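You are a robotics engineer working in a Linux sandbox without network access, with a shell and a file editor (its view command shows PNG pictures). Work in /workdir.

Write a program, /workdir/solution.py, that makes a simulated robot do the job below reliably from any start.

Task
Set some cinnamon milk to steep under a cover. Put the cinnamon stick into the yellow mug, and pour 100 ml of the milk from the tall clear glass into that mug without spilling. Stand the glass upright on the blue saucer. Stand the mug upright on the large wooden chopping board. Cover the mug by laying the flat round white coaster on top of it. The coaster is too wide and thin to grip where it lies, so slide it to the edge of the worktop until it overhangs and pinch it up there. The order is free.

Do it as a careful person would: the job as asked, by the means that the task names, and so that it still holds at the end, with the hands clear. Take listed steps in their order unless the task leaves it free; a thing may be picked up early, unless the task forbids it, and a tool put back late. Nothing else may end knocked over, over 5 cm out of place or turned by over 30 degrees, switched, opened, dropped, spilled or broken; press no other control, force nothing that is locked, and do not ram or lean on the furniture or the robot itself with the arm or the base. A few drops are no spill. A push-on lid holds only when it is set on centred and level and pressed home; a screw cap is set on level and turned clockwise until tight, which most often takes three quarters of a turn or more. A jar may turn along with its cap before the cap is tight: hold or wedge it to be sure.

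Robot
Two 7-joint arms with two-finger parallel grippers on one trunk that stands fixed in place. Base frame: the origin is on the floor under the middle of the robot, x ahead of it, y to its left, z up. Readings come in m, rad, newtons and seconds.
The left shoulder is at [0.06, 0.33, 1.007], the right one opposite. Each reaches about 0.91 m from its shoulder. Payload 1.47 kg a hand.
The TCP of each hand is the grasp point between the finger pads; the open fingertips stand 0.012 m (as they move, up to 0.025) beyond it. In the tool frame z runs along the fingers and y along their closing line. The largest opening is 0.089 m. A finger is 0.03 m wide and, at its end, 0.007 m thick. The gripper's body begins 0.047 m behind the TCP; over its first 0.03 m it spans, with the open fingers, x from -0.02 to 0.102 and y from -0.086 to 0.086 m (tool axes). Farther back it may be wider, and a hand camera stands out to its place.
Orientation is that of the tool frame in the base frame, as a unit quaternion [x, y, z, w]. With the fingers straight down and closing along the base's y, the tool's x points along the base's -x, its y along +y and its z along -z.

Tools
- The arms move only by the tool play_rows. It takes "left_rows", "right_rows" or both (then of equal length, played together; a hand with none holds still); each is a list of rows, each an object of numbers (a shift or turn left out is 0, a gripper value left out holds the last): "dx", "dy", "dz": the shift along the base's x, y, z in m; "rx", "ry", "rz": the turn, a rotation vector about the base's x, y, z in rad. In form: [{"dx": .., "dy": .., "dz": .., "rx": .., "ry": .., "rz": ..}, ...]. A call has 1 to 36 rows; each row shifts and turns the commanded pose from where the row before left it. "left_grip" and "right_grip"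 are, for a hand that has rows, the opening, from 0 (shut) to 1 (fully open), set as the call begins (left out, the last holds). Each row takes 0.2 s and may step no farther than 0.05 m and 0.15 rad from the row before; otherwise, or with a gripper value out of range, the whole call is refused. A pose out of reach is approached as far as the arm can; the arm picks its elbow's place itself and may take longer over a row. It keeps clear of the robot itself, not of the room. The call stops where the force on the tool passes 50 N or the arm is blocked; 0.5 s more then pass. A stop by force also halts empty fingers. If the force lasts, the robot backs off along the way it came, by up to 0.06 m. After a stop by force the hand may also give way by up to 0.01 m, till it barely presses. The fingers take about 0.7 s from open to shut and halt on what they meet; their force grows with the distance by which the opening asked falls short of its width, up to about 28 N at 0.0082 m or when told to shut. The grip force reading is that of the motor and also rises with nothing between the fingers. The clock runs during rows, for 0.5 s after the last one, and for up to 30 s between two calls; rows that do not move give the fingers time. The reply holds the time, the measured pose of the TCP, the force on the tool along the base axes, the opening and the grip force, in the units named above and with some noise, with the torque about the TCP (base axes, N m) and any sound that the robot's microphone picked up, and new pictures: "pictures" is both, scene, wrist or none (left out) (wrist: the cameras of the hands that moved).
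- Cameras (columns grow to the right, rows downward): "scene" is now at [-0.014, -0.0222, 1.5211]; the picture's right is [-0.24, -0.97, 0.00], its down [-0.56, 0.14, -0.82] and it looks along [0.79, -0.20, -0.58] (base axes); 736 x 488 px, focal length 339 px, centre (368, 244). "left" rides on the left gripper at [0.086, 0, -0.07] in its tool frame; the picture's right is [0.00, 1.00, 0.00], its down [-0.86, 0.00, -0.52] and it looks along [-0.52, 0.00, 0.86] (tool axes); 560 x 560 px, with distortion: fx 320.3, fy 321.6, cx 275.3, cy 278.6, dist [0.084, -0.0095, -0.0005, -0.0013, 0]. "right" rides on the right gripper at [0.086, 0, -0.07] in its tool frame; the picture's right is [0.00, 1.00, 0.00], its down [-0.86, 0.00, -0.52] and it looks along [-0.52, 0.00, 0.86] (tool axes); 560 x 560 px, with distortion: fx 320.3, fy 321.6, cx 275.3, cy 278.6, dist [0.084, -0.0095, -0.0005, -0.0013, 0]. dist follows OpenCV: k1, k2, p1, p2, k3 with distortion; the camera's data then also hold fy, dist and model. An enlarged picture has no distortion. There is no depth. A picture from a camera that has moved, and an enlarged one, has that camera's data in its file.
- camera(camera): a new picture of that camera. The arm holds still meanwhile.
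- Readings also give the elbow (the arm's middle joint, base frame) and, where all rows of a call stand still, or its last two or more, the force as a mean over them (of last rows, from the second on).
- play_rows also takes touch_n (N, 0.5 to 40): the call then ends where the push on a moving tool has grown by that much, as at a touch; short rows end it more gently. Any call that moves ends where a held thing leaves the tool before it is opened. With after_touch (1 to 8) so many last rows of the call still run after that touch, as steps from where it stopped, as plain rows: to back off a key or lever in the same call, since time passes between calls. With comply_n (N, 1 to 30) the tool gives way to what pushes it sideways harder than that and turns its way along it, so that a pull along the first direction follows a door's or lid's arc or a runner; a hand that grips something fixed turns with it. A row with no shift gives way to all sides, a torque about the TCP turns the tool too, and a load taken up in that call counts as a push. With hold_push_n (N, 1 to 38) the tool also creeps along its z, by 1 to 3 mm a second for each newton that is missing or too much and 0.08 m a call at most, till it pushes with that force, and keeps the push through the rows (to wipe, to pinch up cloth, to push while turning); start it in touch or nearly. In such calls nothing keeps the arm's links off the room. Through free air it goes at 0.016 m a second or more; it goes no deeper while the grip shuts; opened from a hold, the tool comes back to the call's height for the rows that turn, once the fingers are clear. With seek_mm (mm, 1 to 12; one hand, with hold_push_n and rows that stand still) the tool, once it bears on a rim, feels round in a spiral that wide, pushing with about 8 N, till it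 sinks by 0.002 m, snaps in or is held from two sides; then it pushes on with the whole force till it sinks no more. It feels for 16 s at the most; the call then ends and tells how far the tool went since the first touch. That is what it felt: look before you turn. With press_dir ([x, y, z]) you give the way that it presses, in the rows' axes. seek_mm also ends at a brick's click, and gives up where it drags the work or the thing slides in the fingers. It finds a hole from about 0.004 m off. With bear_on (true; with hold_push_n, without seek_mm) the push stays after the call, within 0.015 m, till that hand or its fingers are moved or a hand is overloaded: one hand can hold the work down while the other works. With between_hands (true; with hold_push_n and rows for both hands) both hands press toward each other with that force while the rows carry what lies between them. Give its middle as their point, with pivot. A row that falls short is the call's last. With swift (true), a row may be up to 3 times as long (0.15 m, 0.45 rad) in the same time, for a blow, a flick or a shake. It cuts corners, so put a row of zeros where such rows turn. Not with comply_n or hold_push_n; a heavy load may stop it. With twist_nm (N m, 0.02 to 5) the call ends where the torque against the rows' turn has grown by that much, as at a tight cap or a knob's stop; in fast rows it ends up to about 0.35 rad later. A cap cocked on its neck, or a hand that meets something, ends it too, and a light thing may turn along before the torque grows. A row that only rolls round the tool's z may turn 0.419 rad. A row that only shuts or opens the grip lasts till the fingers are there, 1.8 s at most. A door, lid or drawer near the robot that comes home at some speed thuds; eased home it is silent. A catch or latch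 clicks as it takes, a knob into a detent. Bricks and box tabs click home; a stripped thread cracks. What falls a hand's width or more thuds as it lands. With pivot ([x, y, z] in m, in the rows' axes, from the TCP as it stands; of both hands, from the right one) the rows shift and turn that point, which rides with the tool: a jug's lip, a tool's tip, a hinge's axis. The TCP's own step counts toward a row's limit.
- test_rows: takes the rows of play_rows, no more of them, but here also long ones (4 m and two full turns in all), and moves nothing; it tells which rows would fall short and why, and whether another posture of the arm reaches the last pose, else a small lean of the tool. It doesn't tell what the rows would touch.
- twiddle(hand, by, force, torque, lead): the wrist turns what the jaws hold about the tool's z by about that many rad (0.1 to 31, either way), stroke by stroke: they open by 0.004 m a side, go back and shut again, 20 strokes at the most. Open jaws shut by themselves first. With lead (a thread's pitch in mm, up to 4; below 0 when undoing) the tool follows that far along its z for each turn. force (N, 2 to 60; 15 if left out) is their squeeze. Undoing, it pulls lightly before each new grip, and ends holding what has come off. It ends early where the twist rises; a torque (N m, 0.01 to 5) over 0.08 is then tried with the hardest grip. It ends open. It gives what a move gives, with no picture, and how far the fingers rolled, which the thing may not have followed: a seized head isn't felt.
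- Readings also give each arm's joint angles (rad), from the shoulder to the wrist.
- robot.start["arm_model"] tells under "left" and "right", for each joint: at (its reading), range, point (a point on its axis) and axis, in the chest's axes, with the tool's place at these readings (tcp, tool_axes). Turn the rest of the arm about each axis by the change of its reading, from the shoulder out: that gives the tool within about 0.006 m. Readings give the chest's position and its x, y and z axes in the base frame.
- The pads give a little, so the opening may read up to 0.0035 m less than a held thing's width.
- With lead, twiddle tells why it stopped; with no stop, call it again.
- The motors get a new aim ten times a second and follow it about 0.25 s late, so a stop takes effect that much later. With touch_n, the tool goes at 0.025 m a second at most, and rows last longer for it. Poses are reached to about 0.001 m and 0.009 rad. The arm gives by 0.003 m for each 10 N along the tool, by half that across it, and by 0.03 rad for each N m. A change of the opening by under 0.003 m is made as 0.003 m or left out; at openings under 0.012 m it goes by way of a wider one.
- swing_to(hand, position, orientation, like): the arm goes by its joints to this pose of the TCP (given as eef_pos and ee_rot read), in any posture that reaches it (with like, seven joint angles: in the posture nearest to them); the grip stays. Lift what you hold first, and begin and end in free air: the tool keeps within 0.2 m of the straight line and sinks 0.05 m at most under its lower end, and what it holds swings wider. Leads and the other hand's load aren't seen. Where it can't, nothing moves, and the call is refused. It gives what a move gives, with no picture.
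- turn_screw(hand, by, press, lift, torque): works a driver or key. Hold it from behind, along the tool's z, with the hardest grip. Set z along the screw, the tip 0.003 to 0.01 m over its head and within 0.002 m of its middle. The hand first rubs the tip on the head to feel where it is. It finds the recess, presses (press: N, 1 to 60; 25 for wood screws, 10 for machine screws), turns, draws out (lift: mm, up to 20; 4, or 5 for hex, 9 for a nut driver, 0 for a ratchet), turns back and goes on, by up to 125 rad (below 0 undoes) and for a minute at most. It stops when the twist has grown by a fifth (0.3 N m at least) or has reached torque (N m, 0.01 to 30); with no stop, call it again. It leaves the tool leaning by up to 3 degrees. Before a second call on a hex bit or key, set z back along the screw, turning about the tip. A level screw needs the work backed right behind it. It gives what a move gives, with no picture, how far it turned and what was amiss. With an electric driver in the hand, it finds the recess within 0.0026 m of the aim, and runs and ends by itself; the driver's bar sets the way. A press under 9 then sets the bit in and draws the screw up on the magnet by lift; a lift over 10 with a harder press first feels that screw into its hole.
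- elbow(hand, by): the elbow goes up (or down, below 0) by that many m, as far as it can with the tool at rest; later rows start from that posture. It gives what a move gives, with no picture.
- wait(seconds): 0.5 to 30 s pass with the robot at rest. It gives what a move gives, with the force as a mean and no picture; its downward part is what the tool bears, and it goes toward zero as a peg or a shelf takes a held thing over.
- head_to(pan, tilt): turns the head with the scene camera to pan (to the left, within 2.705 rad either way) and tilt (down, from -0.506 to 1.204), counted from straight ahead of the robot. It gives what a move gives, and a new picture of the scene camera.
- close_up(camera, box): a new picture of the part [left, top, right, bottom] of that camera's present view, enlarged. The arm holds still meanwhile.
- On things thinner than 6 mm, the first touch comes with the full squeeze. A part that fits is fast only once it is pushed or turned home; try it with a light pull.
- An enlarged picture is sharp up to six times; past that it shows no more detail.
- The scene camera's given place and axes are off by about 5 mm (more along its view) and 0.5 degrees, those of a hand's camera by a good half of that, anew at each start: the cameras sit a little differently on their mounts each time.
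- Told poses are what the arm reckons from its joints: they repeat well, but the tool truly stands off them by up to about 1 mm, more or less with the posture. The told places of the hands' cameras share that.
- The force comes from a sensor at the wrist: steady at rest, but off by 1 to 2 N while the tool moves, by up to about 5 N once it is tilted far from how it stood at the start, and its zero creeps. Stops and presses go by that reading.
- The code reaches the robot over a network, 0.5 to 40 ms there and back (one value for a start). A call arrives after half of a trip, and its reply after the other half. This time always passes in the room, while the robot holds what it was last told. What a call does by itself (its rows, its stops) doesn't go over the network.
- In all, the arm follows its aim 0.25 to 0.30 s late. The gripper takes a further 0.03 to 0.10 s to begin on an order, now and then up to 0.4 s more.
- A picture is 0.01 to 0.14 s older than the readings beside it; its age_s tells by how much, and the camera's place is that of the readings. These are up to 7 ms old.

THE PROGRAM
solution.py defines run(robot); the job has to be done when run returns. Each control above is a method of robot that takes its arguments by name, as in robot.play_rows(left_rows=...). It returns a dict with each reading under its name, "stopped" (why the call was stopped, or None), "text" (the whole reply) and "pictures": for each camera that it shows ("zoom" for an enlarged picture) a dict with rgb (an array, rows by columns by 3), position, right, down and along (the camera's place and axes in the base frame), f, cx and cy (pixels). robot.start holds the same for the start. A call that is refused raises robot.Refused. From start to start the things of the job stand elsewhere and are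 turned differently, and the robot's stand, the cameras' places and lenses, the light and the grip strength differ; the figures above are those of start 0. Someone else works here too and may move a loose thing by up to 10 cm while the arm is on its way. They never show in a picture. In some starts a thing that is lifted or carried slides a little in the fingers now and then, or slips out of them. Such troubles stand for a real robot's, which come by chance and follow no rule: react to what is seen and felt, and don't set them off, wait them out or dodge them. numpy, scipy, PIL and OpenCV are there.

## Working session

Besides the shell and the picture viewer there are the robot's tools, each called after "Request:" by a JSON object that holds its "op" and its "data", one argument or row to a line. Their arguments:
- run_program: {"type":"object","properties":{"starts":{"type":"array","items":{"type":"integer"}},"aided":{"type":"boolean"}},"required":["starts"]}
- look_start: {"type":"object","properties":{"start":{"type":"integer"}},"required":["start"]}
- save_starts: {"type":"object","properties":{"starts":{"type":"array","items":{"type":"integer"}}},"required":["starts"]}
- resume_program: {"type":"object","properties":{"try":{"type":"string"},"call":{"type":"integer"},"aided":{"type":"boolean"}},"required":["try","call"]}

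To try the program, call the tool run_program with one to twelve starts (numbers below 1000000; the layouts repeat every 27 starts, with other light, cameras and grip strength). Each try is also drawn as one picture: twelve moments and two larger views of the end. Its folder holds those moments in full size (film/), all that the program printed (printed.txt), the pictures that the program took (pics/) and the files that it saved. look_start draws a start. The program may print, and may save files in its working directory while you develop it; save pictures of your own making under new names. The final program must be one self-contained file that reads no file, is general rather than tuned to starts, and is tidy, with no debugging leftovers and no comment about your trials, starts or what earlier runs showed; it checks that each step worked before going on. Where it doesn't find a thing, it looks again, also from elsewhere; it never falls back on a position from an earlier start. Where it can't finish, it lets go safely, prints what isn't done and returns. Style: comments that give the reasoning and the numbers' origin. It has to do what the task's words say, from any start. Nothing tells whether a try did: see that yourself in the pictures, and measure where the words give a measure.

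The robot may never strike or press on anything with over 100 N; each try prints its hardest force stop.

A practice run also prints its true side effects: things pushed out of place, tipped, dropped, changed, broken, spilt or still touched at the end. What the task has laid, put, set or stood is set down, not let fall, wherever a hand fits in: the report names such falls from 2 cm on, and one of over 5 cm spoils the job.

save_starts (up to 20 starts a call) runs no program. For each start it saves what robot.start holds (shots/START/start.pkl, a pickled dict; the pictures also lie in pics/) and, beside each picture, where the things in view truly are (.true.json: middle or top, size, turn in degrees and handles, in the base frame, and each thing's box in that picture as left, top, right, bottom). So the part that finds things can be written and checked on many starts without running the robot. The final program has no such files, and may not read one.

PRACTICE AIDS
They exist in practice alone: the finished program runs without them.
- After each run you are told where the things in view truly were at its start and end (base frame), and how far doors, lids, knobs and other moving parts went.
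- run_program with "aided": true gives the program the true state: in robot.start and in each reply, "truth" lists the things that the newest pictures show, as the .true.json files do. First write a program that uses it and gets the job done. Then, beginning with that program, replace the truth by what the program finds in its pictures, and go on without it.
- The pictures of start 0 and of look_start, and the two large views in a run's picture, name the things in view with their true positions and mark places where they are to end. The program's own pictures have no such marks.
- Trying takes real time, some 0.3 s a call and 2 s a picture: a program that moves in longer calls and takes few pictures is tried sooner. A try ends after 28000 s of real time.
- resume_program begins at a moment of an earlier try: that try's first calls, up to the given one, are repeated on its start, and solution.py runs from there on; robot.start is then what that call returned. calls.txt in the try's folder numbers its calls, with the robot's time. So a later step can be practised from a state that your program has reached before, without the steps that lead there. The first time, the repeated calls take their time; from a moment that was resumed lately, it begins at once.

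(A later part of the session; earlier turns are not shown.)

View /workdir/v/a.png

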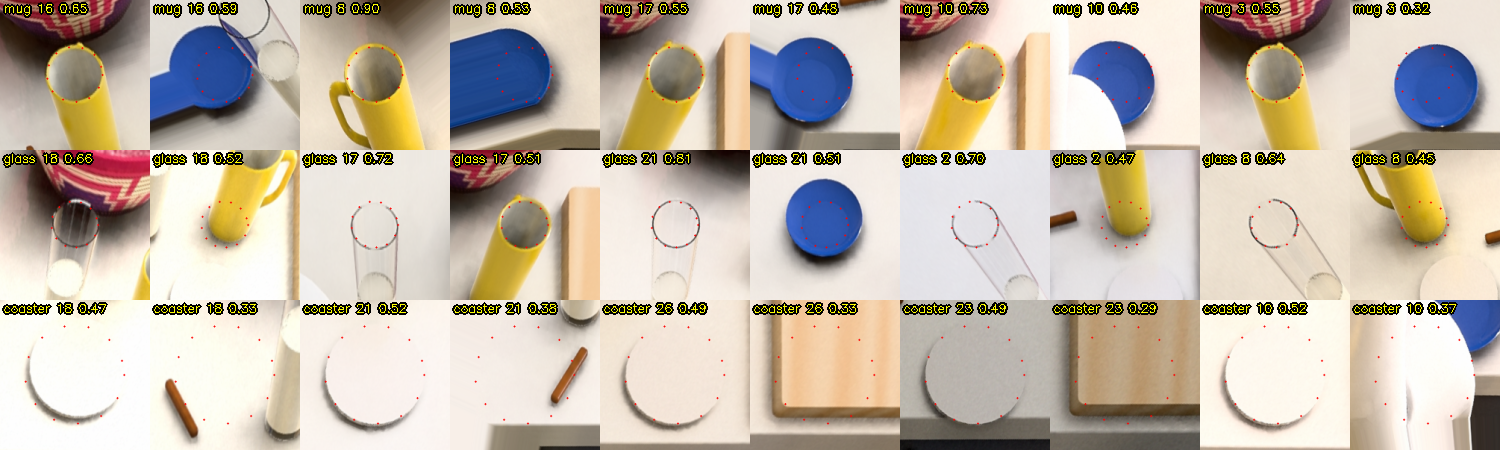

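```bash
cd /workdir && ls && cat build.py && wc -l src/* dev/*.py && cat src/a_head.py src/b_geometry.py
```

```text
build.py
dev
pics
runs
shots
solution.py
src
start0
v
import sys,re
mode=sys.argv[1]
R=lambda f:open('/workdir/'+f).read()
parts=[R('src/'+f) for f in('a_head.py','b_geometry.py','c_plan.py','d_moves.py')]
if mode=='aided': parts+=[R('dev/aided_eyes.py')]
else: parts+=[R('src/e_vision.py')]
parts+=[R('src/f_body.py'),R('src/g_job.py')]
s=''.join(parts)
if mode=='final':
    s=''.join(l for l in s.splitlines(True) if not re.match(r'\s*trace\(',l))
else:
    s+='''

np.set_printoptions(precision=4,suppress=True,linewidth=170)
def trace(*a):
    t=" ".join(map(str,[round(float(x),4) if isinstance(x,float) else x for x in a]))
    open("trace.txt","a").write(t+"\\n")
'''
    if mode=='dev': s+=R('dev/logger.py')
    for f in sys.argv[2:]: s+=R(f)
open('/workdir/solution.py','w').write(s)
compile(s,'solution','exec'); print(len(s.splitlines()),'lines')
   44 src/a_head.py
  114 src/b_geometry.py
  209 src/c_plan.py
  439 src/d_moves.py
   54 src/e1_view.py
  131 src/e2_find.py
   97 src/f_body.py
  357 src/g_job.py
   64 dev/aided_eyes.py
   26 dev/kin0.py
   19 dev/lay.py
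    8 dev/m2.py
   25 dev/meas.py
   11 dev/mont.py
   40 dev/plantest.py
   20 dev/plantest2.py
   72 dev/q.py
   19 dev/t1.py
   18 dev/t2.py
   43 dev/vis.py
 1810 total
"""Cinnamon milk, set to steep under a cover.

The mug goes onto the board first, while it is empty. Then the stick goes in, 100 ml of milk are
poured, the glass is stood on the saucer, and the coaster is slid to the edge, pinched and laid on.

The head camera finds the things to about a centimetre, a hand camera again just before each is
used. Moves are chosen by a search over grips and arm postures against a model of the worktop.
Lengths are in m, angles in rad, volumes in ml, and places in the base frame.
"""
from collections import namedtuple
from functools import partial

import cv2
import numpy as np
from scipy.optimize import brentq, least_squares
from scipy.spatial.transform import Rotation

DEG = np.pi / 180
UP = np.array([0.0, 0.0, 1.0])
HANDS = ("left", "right")
DOSE = 100.0

# The sizes of the kitchen's things, as measured in enlarged pictures.
TOP = 0.91                                      # height of the worktop
BOARD_SIZE, BOARD_HEIGHT = (0.40, 0.28), 0.018
MUG_HEIGHT, MUG_RADIUS, MUG_INNER, MUG_FLOOR = 0.092, 0.041, 0.037, 0.006
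HANDLE_REACH, HANDLE_LOW, HANDLE_HIGH = 0.076, 0.012, 0.081
GLASS_HEIGHT, GLASS_FOOT_RADIUS, GLASS_RADIUS = 0.140, 0.027, 0.032
GLASS_FLOOR, GLASS_BORE = 0.010, (0.0253, 0.030)    # inner radius at the floor and at the rim
SAUCER_RADIUS, SAUCER_HEIGHT, SAUCER_WELL = 0.065, 0.018, 0.005
COASTER_RADIUS, COASTER_HEIGHT = 0.066, 0.007
STICK_LENGTH, STICK_WIDTH, STICK_HEIGHT = 0.080, 0.012, 0.010

OPEN = 0.089                                    # the jaws' widest opening


class Trouble(Exception):
    """A step did not go as planned; it may be tried again after a fresh look."""


class NoWay(Trouble):
    """Neither arm can begin a step as things stand; nothing has been moved."""


# ---------------------------------------------------------------------------------------------
# Geometry and kinematics
# ---------------------------------------------------------------------------------------------

def heading(angle):
    return np.array([np.cos(angle), np.sin(angle), 0.0])


def bearing(vector):
    return float(np.arctan2(vector[1], vector[0]))


def flat(vector):
    """Length of the level part of a vector."""
    return float(np.hypot(vector[0], vector[1]))


def at_height(point, z):
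    return np.array([point[0], point[1], z])


def turn(vector):
    """Rotation matrices of rotation vectors."""
    return Rotation.from_rotvec(vector).as_matrix()


def turn_between(start, end):
    """Rotation vectors, about the base's axes, that carry one orientation into another."""
    return Rotation.from_matrix(end @ np.swapaxes(start, -1, -2)).as_rotvec()


def tool_frame(azimuth, pitch, roll=0.0):
    """Fingers pointing along an azimuth, pitched down; with no roll the camera is on top."""
    z = heading(azimuth) * np.cos(pitch) - UP * np.sin(pitch)
    y = heading(azimuth - np.pi / 2)
    return turn(z * roll) @ np.column_stack([np.cross(y, z), y, z])


def circle(radius, z, count):
    angles = np.linspace(0, 2 * np.pi, count, endpoint=False)
    return np.column_stack([radius * np.cos(angles), radius * np.sin(angles), np.full(count, z)])


class Arm:
    """Kinematics of one arm from the robot's own model, for many postures at once."""

    def __init__(self, start, hand):
        model = start["arm_model"][hand]
        chest, chest_axes = np.array(start["chest position"]), np.array(start["chest axes"])
        axes = np.array(model["axis"]) @ chest_axes
        self.axes = axes / np.linalg.norm(axes, axis=1, keepdims=True)
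        self.points = np.array(model["point"]) @ chest_axes + chest
        self.tcp = np.array(model["tcp"]) @ chest_axes + chest
        self.frame = (np.array(model["tool_axes"]) @ chest_axes).T
        self.readings = np.array(model["at"])
        self.low, self.high = np.array(model["range"]).T
        self.shoulder = self.points[1]
        self.sense = np.sign(self.axes[0, 2])       # the left arm's first joint turns clockwise
        self.skews = [np.cross(np.eye(3), axis) for axis in self.axes]

    def forward(self, joints):
        """Tool places and frames, joint points and joint axes for postures of shape (n, 7)."""
        angles = (joints - self.readings)[:, :, None, None]
        sines, versines = np.sin(angles), 1 - np.cos(angles)
        rotation = np.broadcast_to(np.eye(3), (len(joints), 3, 3))
        point = np.broadcast_to(self.points[0], (len(joints), 3))
        links = np.diff(np.vstack([self.points, self.tcp]), axis=0)
        points, axes = [], []
        for j, skew in enumerate(self.skews):
            points.append(point)
            axes.append(rotation @ self.axes[j])
            rotation = rotation @ (np.eye(3) + sines[:, j] * skew + versines[:, j] * (skew @ skew))
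            point = point + rotation @ links[j]
        return point, rotation @ self.frame, np.stack(points, 1), np.stack(axes, 1)

    def approach(self, joints, places, frames, rounds, damping=1e-5):
        """Least joint motion toward tool poses, which is how play_rows steers the arm.

        Returns the postures, the error left, and how far each is from a singular posture.
        """
        for remaining in range(rounds, -1, -1):
            place, frame, points, axes = self.forward(joints)
            error = np.hstack([places - place, np.cross(frame, frames, axis=1).sum(2) / 2])
            jacobian = np.concatenate([np.cross(axes, place[:, None] - points), axes], 2)
            gram = np.swapaxes(jacobian, 1, 2) @ jacobian
            if remaining:
                pull = np.linalg.solve(gram + damping * np.eye(6), error[..., None])
                step = (jacobian @ pull)[..., 0]
                step /= np.maximum(1, np.abs(step).max(1, keepdims=True) / 0.6)
                joints = np.clip(joints + step, self.low, self.high)
        reversed_frame = (frame * frames).sum((1, 2)) < 0
        miss = np.abs(error).max(1) + reversed_frame
        return joints, miss, np.sqrt(np.abs(np.linalg.det(gram)))

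    def postures(self, places, frames):
        """Distinct postures for each tool pose, as (index of the pose, joints)."""
        # Seeds: the elbow above the arm's line or to either side of it, times the wrist's bends.
        seeds = np.array([[swivel, 0.3, -1.4 * swivel, 1.7, twist, bend, roll]
                          for swivel in (-0.7, 0.0, 0.7)
                          for twist, bend in ((0, 1.2), (0, -0.9), (2.0, 1.2), (-2.0, 1.2))
                          for roll in (-1.6, 1.6)])
        index = np.repeat(np.arange(len(places)), len(seeds))
        joints = np.tile(seeds, (len(places), 1))
        wrists = (places - 0.25 * frames[:, :, 2] - self.shoulder)[index]
        joints[:, 0] += self.sense * np.arctan2(wrists[:, 1], wrists[:, 0])
        joints, _, _ = self.approach(joints, places[index], frames[index], 14, damping=5e-3)
        joints, miss, _ = self.approach(joints, places[index], frames[index], 4)
        reached = miss < 1e-3
        index, joints = index[reached], joints[reached]
        _, first = np.unique(np.column_stack([index, np.round(joints / 0.6)]), axis=0,
                             return_index=True)
        return index[first], joints[first]
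```

```bash
cd /workdir && cat src/c_plan.py
```

```text
# ---------------------------------------------------------------------------------------------
# Clearance and the search for moves
# ---------------------------------------------------------------------------------------------

# One straight move of the tool. "load" holds the spheres of a carried thing in the tool frame;
# "touch" lists the (part, obstacle) pairs that are meant to meet, with part "all" for the hand.
Leg = namedtuple("Leg", "place frame width load touch", defaults=(None, ()))

# A way to do one stage of a step: its legs, how much it is disliked, and what it has settled.
Option = namedtuple("Option", "legs cost choice")

# A planned run of stages: "first" and "last" are postures, "choice" is all that has been settled,
# and "stages" holds, for each stage, its legs and what had been settled with it.
Plan = namedtuple("Plan", "hand first last stages cost choice")

Prism = namedtuple("Prism", "x y yaw half_x half_y radius low high")


def post(place, radius, low, high):
    return Prism(place[0], place[1], 0.0, 0.0, 0.0, radius, low, high)


def spheres(points, radius):
    points = np.reshape(points, (-1, 3))
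    return np.column_stack([points, np.broadcast_to(radius, len(points))])


def fingertip(width):
    """How far the fingertips stand beyond the TCP; the linkage swings them out as it shuts."""
    return float(np.interp(width, (0.0, 0.025, 0.061, OPEN), (0.025, 0.024, 0.020, 0.012)))


def finger_spheres(width):
    tip, half = fingertip(width), width / 2
    return np.array([[x, side * (half + out), tip - back, radius]
                     for x in (-0.010, 0.010) for side in (-1, 1)
                     for out, back, radius in ((0.003, 0.004, 0.005), (0.006, 0.022, 0.007))])


def palm_spheres(width):
    """Knuckles, body, camera and wrist housing, from the gripper's outline in the pictures."""
    widths = (0.008, 0.025, 0.061, OPEN)
    out = np.interp(width, widths, (0.056, 0.064, 0.078, 0.086)) - 0.014
    back = np.interp(width, widths, (-0.043, -0.047, -0.058, -0.070))
    paired = [(0, width / 2 + 0.012, fingertip(width) - 0.045, 0.014), (0, out, back, 0.016),
              (0, 0.045, -0.09, 0.016), (0.004, 0.026, -0.071, 0.026), (0, 0.018, -0.115, 0.036)]
    return np.array([(x, side * y, z, r) for x, y, z, r in paired for side in (-1, 1)]
                    + [(0.095, 0, -0.083, 0.022), (0.065, 0, -0.105, 0.014), (0, 0, -0.16, 0.040),
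                       (0, 0, -0.21, 0.045), (0, 0, -0.27, 0.047)])


def arm_spheres(points, axes):
    """Upper arm, elbow, forearm and wrist; the joint housings stand out along their axes."""
    elbow, wrist = points[:, 3], points[:, 5]
    forearm = axes[:, 4] * np.sign((axes[:, 4] * (wrist - elbow)).sum(1, keepdims=True))
    centres = [(points[:, 1] + 2 * points[:, 2]) / 3, elbow + 0.04 * axes[:, 3],
               elbow - 0.04 * axes[:, 3], wrist - 0.25 * forearm, wrist - 0.17 * forearm,
               wrist - 0.09 * forearm, wrist + 0.04 * axes[:, 5], wrist - 0.04 * axes[:, 5]]
    return np.stack(centres, 1), np.array([0.08, 0.08, 0.08, 0.06, 0.055, 0.065, 0.05, 0.05])


def gaps(prisms, centres, radii):
    """Distance from spheres (n, m) to upright prisms with round corners (k): shape (n, m, k)."""
    x, y, yaw, half_x, half_y, radius, low, high = np.array(prisms, np.float32).T
    centres = centres.astype(np.float32)[..., None]
    dx, dy, z = centres[..., 0, :] - x, centres[..., 1, :] - y, centres[..., 2, :]
    a = np.abs(dx * np.cos(yaw) + dy * np.sin(yaw)) - half_x
    b = np.abs(dy * np.cos(yaw) - dx * np.sin(yaw)) - half_y
    side = np.maximum(np.sqrt(np.maximum(a, 0) ** 2 + np.maximum(b, 0) ** 2) - radius, 0)
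    over = np.maximum(np.maximum(low - z, z - high), 0)
    return np.sqrt(side * side + over * over) - np.asarray(radii, np.float32)[..., None]


class Planner:
    """Beam search over the stages of a step, for one arm among given obstacles."""

    # Least clearance. Fingers and loads pass close by design; the arm's model is the roughest.
    MARGINS = {"fingers": 0.003, "load": 0.003, "palm": 0.003, "arm": 0.010}
    ROOMY = 0.03            # more clearance than this earns nothing: twice the head camera's error
    LIMIT_MARGIN = 0.07     # rad that every joint stays inside its range

    def __init__(self, hand, arm, obstacles):
        self.hand, self.arm = hand, arm
        self.names, self.prisms = list(obstacles), list(obstacles.values())

    def clearance(self, joints, width, loads=None, touch=()):
        """The clearance to spare in each posture."""
        place, frame, points, axes = self.arm.forward(joints)
        parts = {"fingers": finger_spheres(width), "palm": palm_spheres(width)}
        if loads is not None:
            parts["load"] = loads
        centres = {part: place[:, None] + balls[..., :3] @ np.swapaxes(frame, 1, 2)
                   for part, balls in parts.items()}
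        radii = {part: balls[..., 3] for part, balls in parts.items()}
        centres["arm"], radii["arm"] = arm_spheres(points, axes)
        spare = np.ones(len(joints))
        for part, balls in centres.items():
            skipped = {name for who, name in touch if who == part or (who == "all" and part != "arm")}
            if part == "arm":
                skipped.add(self.hand + " base")
            # Only obstacles near the cloud of all these spheres need the exact test.
            low, high = balls.min((0, 1)), balls.max((0, 1))
            near = gaps(self.prisms, (low + high)[None, None] / 2,
                        np.linalg.norm(high - low) / 2 + radii[part].max())[0, 0] < 2 * self.ROOMY
            prisms = [p for p, name, close in zip(self.prisms, self.names, near)
                      if close and name not in skipped]
            if prisms:
                least = gaps(prisms, balls, radii[part]).min((1, 2))
                spare = np.minimum(spare, least - self.MARGINS[part])
        # The hand against its own upper arm, and the wrist against the column it stands on.
        own = np.linalg.norm(centres["palm"] - centres["arm"][:, :1], axis=2) - radii["palm"] - 0.08
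        column = gaps([self.prisms[self.names.index(self.hand + " base")]], centres["arm"][:, 4:],
                      radii["arm"][4:])
        return np.minimum(spare, np.minimum(own.min(1), column.min((1, 2))))

    def swing_clearance(self, start, ends, width):
        """The clearance to spare on the straight ways in joint space from one posture to many."""
        shares = np.linspace(0, 1, 14)[1:-1, None, None]
        joints = (start + shares * (ends - start)).reshape(-1, 7)
        return self.clearance(joints, width).reshape(len(shares), -1).min(0)

    def follow(self, joints, options):
        """Run each option's legs from its posture. Returns end postures and costs (inf: no way)."""
        joints, cost = joints.copy(), np.zeros(len(joints))
        for number, model in enumerate(options[0].legs):
            alive = np.flatnonzero(np.isfinite(cost))
            if not len(alive):
                break
            legs = [options[i].legs[number] for i in alive]
            loads = None if model.load is None else np.array([leg.load for leg in legs])
            place, frame, _, _ = self.arm.forward(joints[alive])
            shift = np.array([leg.place for leg in legs]) - place
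            spin = turn_between(frame, np.array([leg.frame for leg in legs]))
            # Steps of 3 cm or 0.17 rad are too short to jump over any of the things.
            size = np.maximum(np.linalg.norm(shift, axis=1) / 0.03, np.linalg.norm(spin, axis=1) / 0.17)
            counts = np.maximum(1, np.ceil(size))
            worst = np.zeros(len(alive))
            for step in range(1, int(counts.max()) + 1):
                on = np.flatnonzero((step <= counts) & np.isfinite(worst))
                if not len(on):
                    break
                share, before = (step / counts[on])[:, None], joints[alive[on]]
                after, miss, agility = self.arm.approach(
                    before, place[on] + share * shift[on], turn(share * spin[on]) @ frame[on], 3)
                joints[alive[on]] = after
                spare = self.clearance(after, model.width, None if loads is None else loads[on],
                                       model.touch)
                limit = np.minimum(after - self.arm.low, self.arm.high - after).min(1)
                travel = np.abs(after - before).max(1)
                # Agility is about 0.1 in the open and 0 with the arm stretched or axes in line.
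                unease = (np.maximum(0, 1 - spare / self.ROOMY) ** 2 + np.maximum(0, 1 - limit / 0.4) ** 2
                          + 2 * np.maximum(0, 1 - agility / 0.04) ** 2)
                unease[(miss > 1e-3) | (spare < 0) | (limit < self.LIMIT_MARGIN) | (travel > 0.5)
                       | (agility < 0.008)] = np.inf
                worst[on] = np.maximum(worst[on], unease)
                cost[alive[on]] += 0.03 * travel
            cost[alive] += worst * min(1.0, 3 / len(options[0].legs))
        return joints, cost

    def extend(self, plans, stage, breadth):
        """Try every option of the next stage on every plan, and keep the best."""
        offers = {id(plan.choice): plan.choice for plan in plans}
        offers = {key: stage(self.hand, choice) for key, choice in offers.items()}
        pairs = [(plan, option) for plan in plans for option in offers[id(plan.choice)]]
        if not pairs:
            return []
        lasts, costs = self.follow(np.array([plan.last for plan, _ in pairs]), [o for _, o in pairs])
        costs += [plan.cost + option.cost for plan, option in pairs]
        return self.best([(plan, option, last, cost) for (plan, option), last, cost
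                          in zip(pairs, lasts, costs) if np.isfinite(cost)], breadth)

    @staticmethod
    def best(results, breadth):
        """The cheapest, with at most four postures for an option, so that the beam stays varied."""
        kept, choices, counts = [], {}, {}
        for plan, option, last, cost in sorted(results, key=lambda result: result[3]):
            key = id(option)
            counts[key] = counts.get(key, 0) + 1
            if counts[key] <= 4 and len(kept) < breadth:
                choice = choices.setdefault(key, {**plan.choice, **option.choice})
                kept.append(Plan(plan.hand, plan.first, last, plan.stages + [(option.legs, choice)],
                                 cost, choice))
        return kept

    def search(self, stages, joints, choice, free, breadth):
        """Plans for all stages, best first.

        They begin in the present posture or, if free, in any posture at the first leg's pose.
        """
        if free:
            options = stages[0](self.hand, choice)
            if not options:
                return []
            index, firsts = self.arm.postures(np.array([o.legs[0].place for o in options]),
                                              np.array([o.legs[0].frame for o in options]))
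            if not len(index):
                return []
            lasts, costs = self.follow(firsts, [options[i] for i in index])
            costs += 0.05 * np.abs(firsts - joints).max(1) + [options[i].cost for i in index]
            plans = self.best([(Plan(self.hand, first, first, [], 0.0, choice), options[i], last, cost)
                               for i, first, last, cost in zip(index, firsts, lasts, costs)
                               if np.isfinite(cost)], breadth)
        else:
            plans = self.extend([Plan(self.hand, joints, joints, [], 0.0, choice)], stages[0], breadth)
        for stage in stages[1:]:
            plans = self.extend(plans, stage, breadth)
        return plans
```

```bash
cd /workdir && cat src/d_moves.py
```

```text
# ---------------------------------------------------------------------------------------------
# The scene, and the ways in which each stage of the job can be done
# ---------------------------------------------------------------------------------------------

# "foot" is the middle of a thing's underside; "yaw" points along the stick or to the handle.
Thing = namedtuple("Thing", "foot yaw")

# A held thing's foot and axes in the tool frame, and its outline as spheres in its own axes.
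Grip = namedtuple("Grip", "foot frame outline")

# Where a hand's swings begin and end: they may sink 0.05, and the glass is 0.14 tall.
HIGH = TOP + 0.25

# Side grips, as (pitch of the fingers, height of the TCP, how far it stops short of the axis, cost).
# Each is as low as the palm, 0.047 behind the TCP, allows: the more of a vessel stands above the
# pads, the further it can slide before it is lost, and the flatter the fingers, the more does.
SIDE_GRIPS = {"mug": ((9 * DEG, 0.046, 0.005, 0.0), (20 * DEG, 0.055, 0.008, 0.3),
                      (30 * DEG, 0.060, 0.008, 0.9), (45 * DEG, 0.070, 0.005, 2.5),
                      (62 * DEG, 0.066, 0.005, 2.5)),
              "glass": ((20 * DEG, 0.070, 0.005, 0.0), (26 * DEG, 0.075, 0.007, 0.3))}
WIDTHS = {"mug": 0.080, "glass": 0.059, "stick": STICK_WIDTH, "coaster": COASTER_HEIGHT}
STAND_OFF = 0.085       # from here the open fingertips are 0.03 clear of the mug
CARRY = 0.035           # vessels are carried low, just over the board and saucer, in case they slip

STICK_OPENING = 0.036   # leaves 0.012 to either side of the stick
STICK_END = 0.014       # the stick is held this far from its end, so that the rest can hang down
FINGER_HALF = 0.015     # half the width of a finger

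OVERHANG_DEPTH = 0.024  # the coaster's middle stays this far on the worktop: 0.042 overhangs
PINCH_OPENING = 0.04
PINCH_RADIUS = MUG_RADIUS + 0.005   # the lower fingertip has to stay outside the mug's rim

MOST_TILT = 88 * DEG    # the glass is all but empty there


def fan(middle, reach, step):
    """Angles to both sides of a middle one, each with a small cost for its distance from it."""
    count = int(round(reach / step))
    return [(middle + k * step, 0.15 * (k * step) ** 2) for k in range(-count, count + 1)]


def outline(name, yaw=0.0):
    """A thing's outline as spheres about its foot; yaw turns the mug's handle."""
    if name == "mug":
        handle = [heading(yaw) * (HANDLE_REACH - 0.012) + UP * z for z in (0.025, 0.047, 0.069)]
        return np.vstack([spheres(circle(MUG_RADIUS, 0, 10), 0), spheres(handle, 0.012),
                          spheres(UP * MUG_HEIGHT / 2, MUG_RADIUS),
                          spheres(circle(MUG_RADIUS, MUG_HEIGHT, 10), 0)])
    if name == "glass":
        return np.vstack([spheres(circle(GLASS_FOOT_RADIUS, 0, 8), 0),
                          spheres(np.outer((0.03, 0.055, 0.08, 0.108), UP), (0.028, 0.029, 0.030, 0.031)),
                          spheres(circle(GLASS_RADIUS, GLASS_HEIGHT, 8), 0)])
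    if name == "coaster":
        return spheres(circle(COASTER_RADIUS, 0, 14), 0)
    return spheres([(x, 0, STICK_HEIGHT / 2) for x in (-0.035, 0, 0.035)], STICK_HEIGHT / 2)


def grip_on(foot, axes, shape, place, frame):
    """The grip of a tool at (place, frame) on a thing at (foot, axes)."""
    return Grip((foot - place) @ frame, frame.T @ axes, shape)


def carrying(grip, foot, axes, width, touch=()):
    """The leg that brings a held thing to a foot and axes."""
    frame = axes @ grip.frame.T
    load = spheres(grip.outline[:, :3] @ grip.frame.T + grip.foot, grip.outline[:, 3])
    return Leg(foot - frame @ grip.foot, frame, width, load, touch)


class Scene:
    """What is known of the worktop and the things on it."""

    def __init__(self, facing, edge):
        self.facing, self.edge = facing, edge       # the front edge: its inward bearing and distance
        self.inward, self.leftward = heading(facing), heading(facing + np.pi / 2)
        self.things = {}

    def depth(self, point):
        """How far a point lies behind the front edge."""
        return float(np.dot(point, self.inward)) - self.edge

    def on_board(self, point, margin):
        """Whether a point lies over the board, at least a margin from its edges."""
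        foot, yaw = self.things["board"]
        offset = np.abs((point - foot) @ turn(UP * yaw))[:2]
        return bool(np.all(offset < np.array(BOARD_SIZE) / 2 - margin))

    def free_spots(self, name, around):
        """Level, free places for a vessel near a point, as (foot, cost)."""
        others = [prism for other, prism in self.obstacles().items()
                  if other in self.things and other not in (name, "board")]
        spots = []
        for offset in np.vstack([np.zeros(3), circle(0.04, 0, 6), circle(0.09, 0, 8), circle(0.16, 0, 8)]):
            point = at_height(around + offset, TOP)
            if self.depth(point) > 0.06 and gaps(others, point[None, None], 0.0).min() > MUG_RADIUS + 0.01:
                if self.on_board(point, MUG_RADIUS):
                    spots.append((point + UP * BOARD_HEIGHT, 10 * flat(offset)))
                elif not self.on_board(point, -MUG_RADIUS - 0.01):
                    spots.append((point, 10 * flat(offset)))
        return spots[:8]

    def slab(self, near, far, high):
        middle = self.inward * (self.edge + (near + far) / 2)
        return Prism(middle[0], middle[1], self.facing, (far - near) / 2, 2.0, 0.0, 0.0, high)

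    def obstacles(self):
        # Whatever stands behind the job's things is kept clear of as one block, and so is the
        # far side of the aisle, which is 0.97 wide.
        behind = max([0.3] + [self.depth(thing.foot) for name, thing in self.things.items()
                              if name != "board"]) + 0.09
        found = {"worktop": self.slab(0.0, 2.0, TOP), "behind": self.slab(behind, 2.0, TOP + 0.12),
                 "aisle": self.slab(-2.0, -0.9, 2.5)}
        for name, (foot, yaw) in self.things.items():
            x, y, z = foot
            if name == "board":
                found[name] = Prism(x, y, yaw, BOARD_SIZE[0] / 2, BOARD_SIZE[1] / 2, 0, z, z + BOARD_HEIGHT)
            elif name == "stick":
                found[name] = Prism(x, y, yaw, STICK_LENGTH / 2, STICK_WIDTH / 2, 0, z, z + STICK_HEIGHT)
            else:
                radius, height = {"mug": (MUG_RADIUS, MUG_HEIGHT), "glass": (GLASS_RADIUS, GLASS_HEIGHT),
                                  "saucer": (SAUCER_RADIUS, SAUCER_HEIGHT),
                                  "coaster": (COASTER_RADIUS, COASTER_HEIGHT)}[name]
                found[name] = post(foot, radius, z, z + height)
            if name == "mug":
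                x, y, _ = foot + heading(yaw) * (HANDLE_REACH - 0.02)
                found["handle"] = Prism(x, y, yaw, 0.013, 0.0, 0.007, z + HANDLE_LOW, z + HANDLE_HIGH)
        return found


class Moves:
    """Stages for the planner. Each lists its options, given the hand and the choices so far."""

    def __init__(self, scene, arms):
        self.scene, self.arms = scene, arms

    def outward(self, hand, point):
        """The bearing from a shoulder to a point, along which the arm reaches best."""
        return bearing(point - self.arms[hand].shoulder)

    def overhead(self, hand, place, frame, width, **extras):
        """The leg to high over a place, drawn in to where the wrist is at most 0.58 from the shoulder."""
        wrist = at_height(place, HIGH) - 0.25 * frame[:, 2] - self.arms[hand].shoulder
        excess = max(0.0, flat(wrist) - np.sqrt(0.58 ** 2 - wrist[2] ** 2))
        return Leg(at_height(place, HIGH) - heading(bearing(wrist)) * min(excess, 0.2), frame, width, **extras)

    def routes(self, start, end):
        """Ways for a held thing's foot, as (three waypoints, cost): low, round the front, or over."""
        low, middle = max(TOP + CARRY, end[2] + 0.017), (start + end) / 2
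        if flat(end - start) < 0.025:
            return [([at_height(point, max(start[2], end[2] + 0.01)) for point in (start, middle, end)], 0.0)]
        return [([at_height(point, z) for point in (start, via, end)], cost) for via, z, cost in (
            (middle, low, 0.0), (middle - 0.13 * self.scene.inward, low, 0.25),
            (middle, TOP + GLASS_HEIGHT + 0.03, 1.2))]

    def carry(self, name, choice, waypoints, azimuth):
        """Legs that take the held thing, upright, through waypoints and round to an azimuth."""
        gone = (("all", name),) + ((("all", "handle"),) if name == "mug" else ())
        swept = (azimuth - choice["azimuth"] + np.pi) % (2 * np.pi) - np.pi
        return [carrying(choice["grip"], point, turn(UP * (choice["azimuth"] + share * swept)),
                         choice["width"], gone + ((("load", "worktop"), ("load", "board"), ("load", "saucer"))
                                                  if share == 0 else ()))
                for point, share in zip(waypoints, (0, 0.5, 1))]

    # ----- the mug and the glass -----

    def side_pose(self, name, choice):
        """The tool's pose when it grips a vessel."""
        place = (self.scene.things[name].foot + UP * choice["height"]
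                 - heading(choice["azimuth"]) * choice["short"])
        return place, tool_frame(choice["azimuth"], choice["pitch"])

    def reach_vessel(self, name, hand, choice):
        """From high up to a place before the vessel from which the hand's camera sees all of it."""
        options = []
        for azimuth, cost in fan(self.outward(hand, self.scene.things[name].foot), 75 * DEG, 15 * DEG):
            for pitch, height, short, grip_cost in SIDE_GRIPS[name]:
                settled = {"azimuth": azimuth, "pitch": pitch, "height": height, "short": short}
                place, frame = self.side_pose(name, settled)
                near = place - heading(azimuth) * STAND_OFF + UP * 0.04
                options.append(Option([self.overhead(hand, near, frame, OPEN), Leg(near, frame, OPEN)],
                                      cost + grip_cost, settled))
        return options

    def take_vessel(self, name, hand, choice):
        """Level with the grip, then straight in, so that the pads slide along the round wall."""
        foot, yaw = self.scene.things[name]
        azimuth = choice["azimuth"]
        place, frame = self.side_pose(name, choice)
        grip = grip_on(foot, turn(UP * azimuth), outline(name, yaw - azimuth), place, frame)
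        legs = [Leg(place - heading(azimuth) * STAND_OFF, frame, OPEN),
                Leg(place, frame, OPEN, touch=(("all", name),))]
        return [Option(legs, 0.0, {"grip": grip, "foot": foot, "width": WIDTHS[name],
                                   "handle": yaw - azimuth})]

    def put_vessel(self, name, spots, hand, choice):
        """Carry a vessel to one of the spots, given as (foot, cost), and stand it there."""
        options = []
        for spot, spot_cost in spots:
            for azimuth, cost in fan(self.outward(hand, spot), 60 * DEG, 20 * DEG) + [(choice["azimuth"], 0.0)]:
                for waypoints, route_cost in self.routes(choice["foot"], spot):
                    legs = self.carry(name, choice, waypoints, azimuth)
                    legs.append(carrying(choice["grip"], spot, turn(UP * azimuth), choice["width"],
                                         legs[0].touch))
                    options.append(Option(legs, spot_cost + cost + route_cost,
                                          {"azimuth": azimuth, "foot": spot, "leg": legs[-1]}))
        return options

    def leave_vessel(self, name, hand, choice):
        """Straight back with open fingers, then up."""
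        leg = choice["leg"]
        back = leg.place - heading(choice["azimuth"]) * STAND_OFF
        gone = (("all", name), ("all", "handle")) if name == "mug" else (("all", name),)
        return [Option([Leg(back, leg.frame, OPEN, touch=gone),
                        self.overhead(hand, back, leg.frame, OPEN, touch=gone)], 0.0, {})]

    def board_spots(self):
        """Places on the board's near half, with the mug's wall at least 0.045 from its edges."""
        foot, yaw = self.scene.things["board"]
        spots = [foot + UP * BOARD_HEIGHT + heading(yaw) * along + heading(yaw + np.pi / 2) * across
                 for along in (-0.10, -0.06, 0.06, 0.10) for across in (-0.05, 0.0, 0.05)]
        # Everything else is brought to the mug, so it should be near the arm that reaches the
        # glass; with its fingers steeply down, as for the stick, an arm works well out to 0.65.
        glass = self.scene.things["glass"].foot
        shoulder = min((arm.shoulder for arm in self.arms.values()),
                       key=lambda point: flat(point - glass) + 2 * flat(point - foot))
        costs = [8 * max(0.0, flat(spot - shoulder) - 0.65) + 2 * flat(spot - foot) for spot in spots]
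        return sorted(zip(spots, costs), key=lambda pair: pair[1])[:3]

    # ----- pouring -----

    def tipped(self, choice, tilt):
        """The leg that holds the glass at a tilt, with its lip over the mug and its wall off the rim."""
        mug = self.scene.things["mug"].foot
        toward = heading(choice["azimuth"] + choice["slant"])
        slope = tilt + np.arctan2(GLASS_RADIUS - GLASS_FOOT_RADIUS, GLASS_HEIGHT)
        # The wall keeps 0.012 from the rim, more while the glass is still upright. The lip ends
        # 0.008 short of the mug's axis, since the stream leaves it with some speed.
        gap, lip = np.interp(tilt, (0, 30 * DEG), (0.025, 0.012)), -0.008
        rise = min(0.075, (gap + (lip + MUG_RADIUS) * np.cos(slope)) / np.sin(slope))
        if slope < np.pi / 4:
            lip = min(lip, (rise * np.sin(slope) - gap) / np.cos(slope) - MUG_RADIUS)
        axes = turn(np.cross(UP, toward) * tilt) @ turn(UP * choice["azimuth"])
        foot = (mug + toward * lip + UP * (MUG_HEIGHT + rise)
                - axes @ (heading(choice["slant"]) * GLASS_RADIUS + UP * GLASS_HEIGHT))
        return carrying(choice["grip"], foot, axes, choice["width"], (("all", "glass"), ("load", "mug")))

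    def bring_glass(self, hand, choice):
        """Carry the glass to the mug's side.

        It will be tipped slantwise: straight sideways the palm would bear on the mug's rim, and
        straight ahead the wrist would have to climb high over it.
        """
        options = []
        for azimuth, cost in fan(self.outward(hand, self.scene.things["mug"].foot), 60 * DEG, 20 * DEG):
            for slant, slant_cost in ((45, 0.0), (-45, 0.0), (28, 0.2), (-28, 0.2), (58, 0.2), (-58, 0.2)):
                settled = {**choice, "azimuth": azimuth, "slant": slant * DEG}
                stance = self.tipped(settled, 0.0)
                settled["foot"] = foot = stance.place + stance.frame @ choice["grip"].foot
                for waypoints, route_cost in self.routes(choice["foot"], foot - UP * 0.017):
                    legs = self.carry("glass", choice, waypoints, azimuth)
                    legs.append(stance._replace(touch=legs[-1].touch))
                    options.append(Option(legs, cost + slant_cost + route_cost, settled))
        return options

    def tip_glass(self, hand, choice):
        """All the way over and back."""
        tilts = (15 * DEG, 30 * DEG, 50 * DEG, 70 * DEG, MOST_TILT, 60 * DEG, 30 * DEG, 0.0)
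        return [Option([self.tipped(choice, tilt) for tilt in tilts], 0.0, {})]

    # ----- the stick -----

    def stick_pose(self, choice):
        """The tool's pose with the lowest corner of its pads on the worktop beside the stick."""
        corner = self.scene.things["stick"].foot - heading(choice["azimuth"]) * (STICK_LENGTH / 2 - STICK_END)
        place = corner + tool_frame(choice["azimuth"], choice["pitch"]) @ (FINGER_HALF, 0, -fingertip(STICK_WIDTH))
        return place, tool_frame(choice["azimuth"], choice["pitch"], choice["roll"])

    def reach_stick(self, hand, choice):
        """The fingers slope along the stick, over one of its ends."""
        options = []
        for end in (0.0, np.pi):
            for pitch, cost in ((42, 0.0), (52, 0.1), (62, 0.3), (75, 0.6), (87, 0.8)):
                for roll in (0.0, np.pi):
                    settled = {"azimuth": self.scene.things["stick"].yaw + end, "pitch": pitch * DEG, "roll": roll}
                    place, frame = self.stick_pose(settled)
                    near = place + UP * 0.06 - heading(settled["azimuth"]) * 0.02
                    options.append(Option([self.overhead(hand, near, frame, STICK_OPENING),
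                                           Leg(near, frame, STICK_OPENING)], cost + 0.05 * roll, settled))
        return options

    def take_stick(self, hand, choice):
        foot, yaw = self.scene.things["stick"]
        azimuth = yaw if np.cos(yaw - choice["azimuth"]) > 0 else yaw + np.pi
        place, frame = self.stick_pose({**choice, "azimuth": azimuth})
        grip = grip_on(foot, turn(UP * azimuth), outline("stick"), place, frame)
        touch = (("all", "stick"), ("fingers", "worktop"), ("fingers", "board"), ("load", "worktop"),
                 ("load", "board"))
        lifted = foot + UP * 0.04
        legs = [Leg(place + UP * 0.025, frame, STICK_OPENING), Leg(place, frame, STICK_OPENING, touch=touch),
                carrying(grip, lifted, turn(UP * azimuth), STICK_WIDTH, touch)]
        raised = self.overhead(hand, place, frame, STICK_WIDTH, load=legs[-1].load, touch=touch)
        return [Option(legs + [raised], 0.0, {"grip": grip, "azimuth": azimuth})]

    def stick_in_mug(self, choice):
        """Legs to over the mug and into it, with the hand rolled over so that the stick hangs down."""
        grip, pitch = choice["grip"], choice["drop pitch"]
        frame = tool_frame(choice["drop azimuth"], pitch, choice["roll"] + np.pi)
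        axes = frame @ grip.frame
        held = grip.foot + grip.frame @ (STICK_END - STICK_LENGTH / 2, 0, 0)
        # The held end goes 0.02 past the mug's axis and the free end to 0.005 over its floor,
        # unless the fingers' lower edge would then come within 0.007 of the near rim.
        past, rim = 0.02, np.sqrt(MUG_INNER ** 2 - 0.021 ** 2)
        clear = MUG_HEIGHT + (2 * FINGER_HALF + 0.007 - (past + rim) * np.sin(pitch)) / np.cos(pitch)
        height = max(MUG_FLOOR + 0.005 - axes[2, 0] * (STICK_LENGTH - STICK_END), clear)
        point = self.scene.things["mug"].foot + heading(choice["drop azimuth"]) * past + UP * height
        foot = point + frame @ (grip.foot - held)
        gone = (("all", "stick"),)
        return [carrying(grip, foot + UP * 0.11, axes, STICK_WIDTH, gone),
                carrying(grip, foot, axes, STICK_WIDTH, gone + (("fingers", "mug"), ("load", "mug"),
                                                                ("load", "board")))]

    def bring_stick(self, hand, choice):
        options = []
        for azimuth, cost in fan(self.outward(hand, self.scene.things["mug"].foot), 150 * DEG, 30 * DEG):
            for pitch, pitch_cost in ((72, 0.0), (62, 0.1), (52, 0.3), (40, 0.5), (30, 0.7)):
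                # The stick has to hang within 28 degrees of upright to fit the mug's bore.
                if 88 * DEG < pitch * DEG + choice["pitch"] < 118 * DEG:
                    settled = {**choice, "drop azimuth": azimuth, "drop pitch": pitch * DEG}
                    over = self.stick_in_mug(settled)[0]
                    turned = self.overhead(hand, over.place, over.frame, STICK_WIDTH, load=over.load, touch=over.touch)
                    options.append(Option([turned, over], 0.2 * cost + pitch_cost, settled))
        return options

    def put_stick(self, hand, choice):
        over, inside = self.stick_in_mug(choice)
        out = Leg(inside.place + UP * 0.07, inside.frame, 0.02, touch=inside.touch)
        return [Option([over, inside, out, self.overhead(hand, out.place, out.frame, 0.02)], 0.0, {})]

    # ----- the coaster -----

    def reach_coaster(self, hand, choice):
        """Shut fingers over the coaster's middle."""
        foot, options = self.scene.things["coaster"].foot, []
        for azimuth, cost in fan(self.outward(hand, foot), 80 * DEG, 40 * DEG):
            for pitch, pitch_cost in ((90, 0.0), (70, 0.3), (50, 0.6)):
                frame = tool_frame(azimuth, pitch * DEG)
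                near = foot + UP * 0.15 - heading(azimuth) * 0.09 * np.cos(pitch * DEG)
                options.append(Option([self.overhead(hand, near, frame, 0.0), Leg(near, frame, 0.0)],
                                      cost + pitch_cost, {"frame": frame}))
        return options

    def slide_coaster(self, ends, hand, choice):
        """Press on its middle and draw it to one of the ends, given as (foot, cost)."""
        foot, frame, options = self.scene.things["coaster"].foot, choice["frame"], []
        lowest = frame @ (-FINGER_HALF if frame[2, 0] > 0.05 else 0.0, 0, fingertip(0.0))
        place = foot + UP * COASTER_HEIGHT - lowest
        grip = grip_on(foot, np.eye(3), outline("coaster"), place, frame)
        touch = (("all", "coaster"), ("fingers", "worktop"), ("load", "worktop"))
        for end, cost in ends:
            drawn = carrying(grip, end, np.eye(3), 0.0, touch)
            options.append(Option([Leg(place + UP * 0.015, frame, 0.0), Leg(place, frame, 0.0, touch=touch), drawn,
                                   Leg(drawn.place + UP * 0.03, frame, 0.0, touch=touch),
                                   self.overhead(hand, drawn.place, frame, 0.0)], cost, {"foot": end}))
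        return options

    def pinch_pose(self, choice):
        frame = tool_frame(choice["azimuth"], 0.0, choice["roll"])
        place = (self.scene.things["coaster"].foot + UP * COASTER_HEIGHT / 2
                 - frame[:, 2] * (PINCH_RADIUS + fingertip(COASTER_HEIGHT)))
        return place, frame

    def reach_overhang(self, hand, choice):
        """Level fingers, one over the other, before the overhang and high enough to look at it."""
        options = []
        for azimuth, cost in fan(self.scene.facing, 30 * DEG, 10 * DEG):
            for roll in (-np.pi / 2, np.pi / 2):
                settled = {"azimuth": azimuth, "roll": roll}
                place, frame = self.pinch_pose(settled)
                near = place - frame[:, 2] * 0.04 + UP * 0.10
                options.append(Option([self.overhead(hand, near, frame, PINCH_OPENING),
                                       Leg(near, frame, PINCH_OPENING)], cost, settled))
        return options

    def pinch_coaster(self, hand, choice):
        foot = self.scene.things["coaster"].foot
        place, frame = self.pinch_pose(choice)
        axes = turn(UP * choice["azimuth"])
        grip = grip_on(foot, axes, outline("coaster"), place, frame)
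        touch = (("all", "coaster"), ("load", "worktop"))
        # The hand goes up and a little back, to take the lower knuckle round the edge.
        lifted = foot - frame[:, 2] * 0.01 + UP * 0.09
        legs = [Leg(place - frame[:, 2] * 0.04, frame, PINCH_OPENING),
                Leg(place, frame, PINCH_OPENING, touch=touch), carrying(grip, lifted, axes, COASTER_HEIGHT, touch)]
        return [Option(legs, 0.0, {"grip": grip, "foot": lifted})]

    def bring_coaster(self, hand, choice):
        """Up beyond the mug's rim, and to just before it."""
        rim, options = self.scene.things["mug"].foot + UP * MUG_HEIGHT, []
        for azimuth, cost in fan(self.outward(hand, rim), 75 * DEG, 15 * DEG):
            for rise, rise_cost in ((0.03, 0.0), (0.08, 0.3)):
                before = rim - heading(azimuth) * 0.05 + UP * rise
                start = at_height(choice["foot"], before[2])
                legs = self.carry("coaster", {**choice, "width": COASTER_HEIGHT},
                                  (start, (start + before) / 2, before), azimuth)
                options.append(Option(legs, cost + rise_cost, {"azimuth": azimuth}))
        return options

    def lay_coaster(self, hand, choice):
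        """Down onto the rim, then straight back from under it, and up."""
        rim, axes = self.scene.things["mug"].foot + UP * MUG_HEIGHT, turn(UP * choice["azimuth"])
        touch = (("all", "coaster"), ("load", "mug"), ("fingers", "mug"), ("fingers", "handle"))
        over, laid = (carrying(choice["grip"], rim + UP * rise, axes, COASTER_HEIGHT, touch)
                      for rise in (0.025, 0.0))
        back = laid.place - laid.frame[:, 2] * 0.06
        # The lower finger passes close over the handle, so it had better not lie beneath.
        beneath = np.cos(self.scene.things["mug"].yaw - choice["azimuth"]) < -np.cos(40 * DEG)
        return [] if beneath else [Option([over, laid, Leg(back, laid.frame, 0.025, touch=touch),
                                           self.overhead(hand, back, laid.frame, 0.025, touch=touch)], 0.0, {})]


def parked(arm, hand, scene):
    """A folded posture, 66 degrees to the side: out of the head's view, yet clear of the aisle."""
    side = 1 if hand == "left" else -1
    return np.array([arm.sense * (scene.facing + side * 66 * DEG), -0.3, 0.0, 1.8, 0.0, 1.45, 0.0])


def robot_obstacles(arms, hand, other_joints):
    """The robot's own stand, head and arm bases, and the other arm where it rests."""
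    found = {"stand": Prism(0.0, 0.0, 0.0, 0.22, 0.45, 0.0, 0.0, 0.76),
             "neck": post((-0.05, 0.0), 0.06, 0.7, 1.6), "head": post((-0.02, 0.0), 0.11, 1.38, 1.65)}
    for name, arm in arms.items():
        found[name + " base"] = post(arm.shoulder, 0.075 if name == hand else 0.11, 0.7, 1.08)
        if name != hand:
            place, _, points, _ = arm.forward(other_joints[None])
            for label, point in (("elbow", points[0, 3]), ("wrist", points[0, 5]), ("hand", place[0])):
                found["other " + label] = post(point, 0.12, point[2] - 0.12, point[2] + 0.12)
    return found
```

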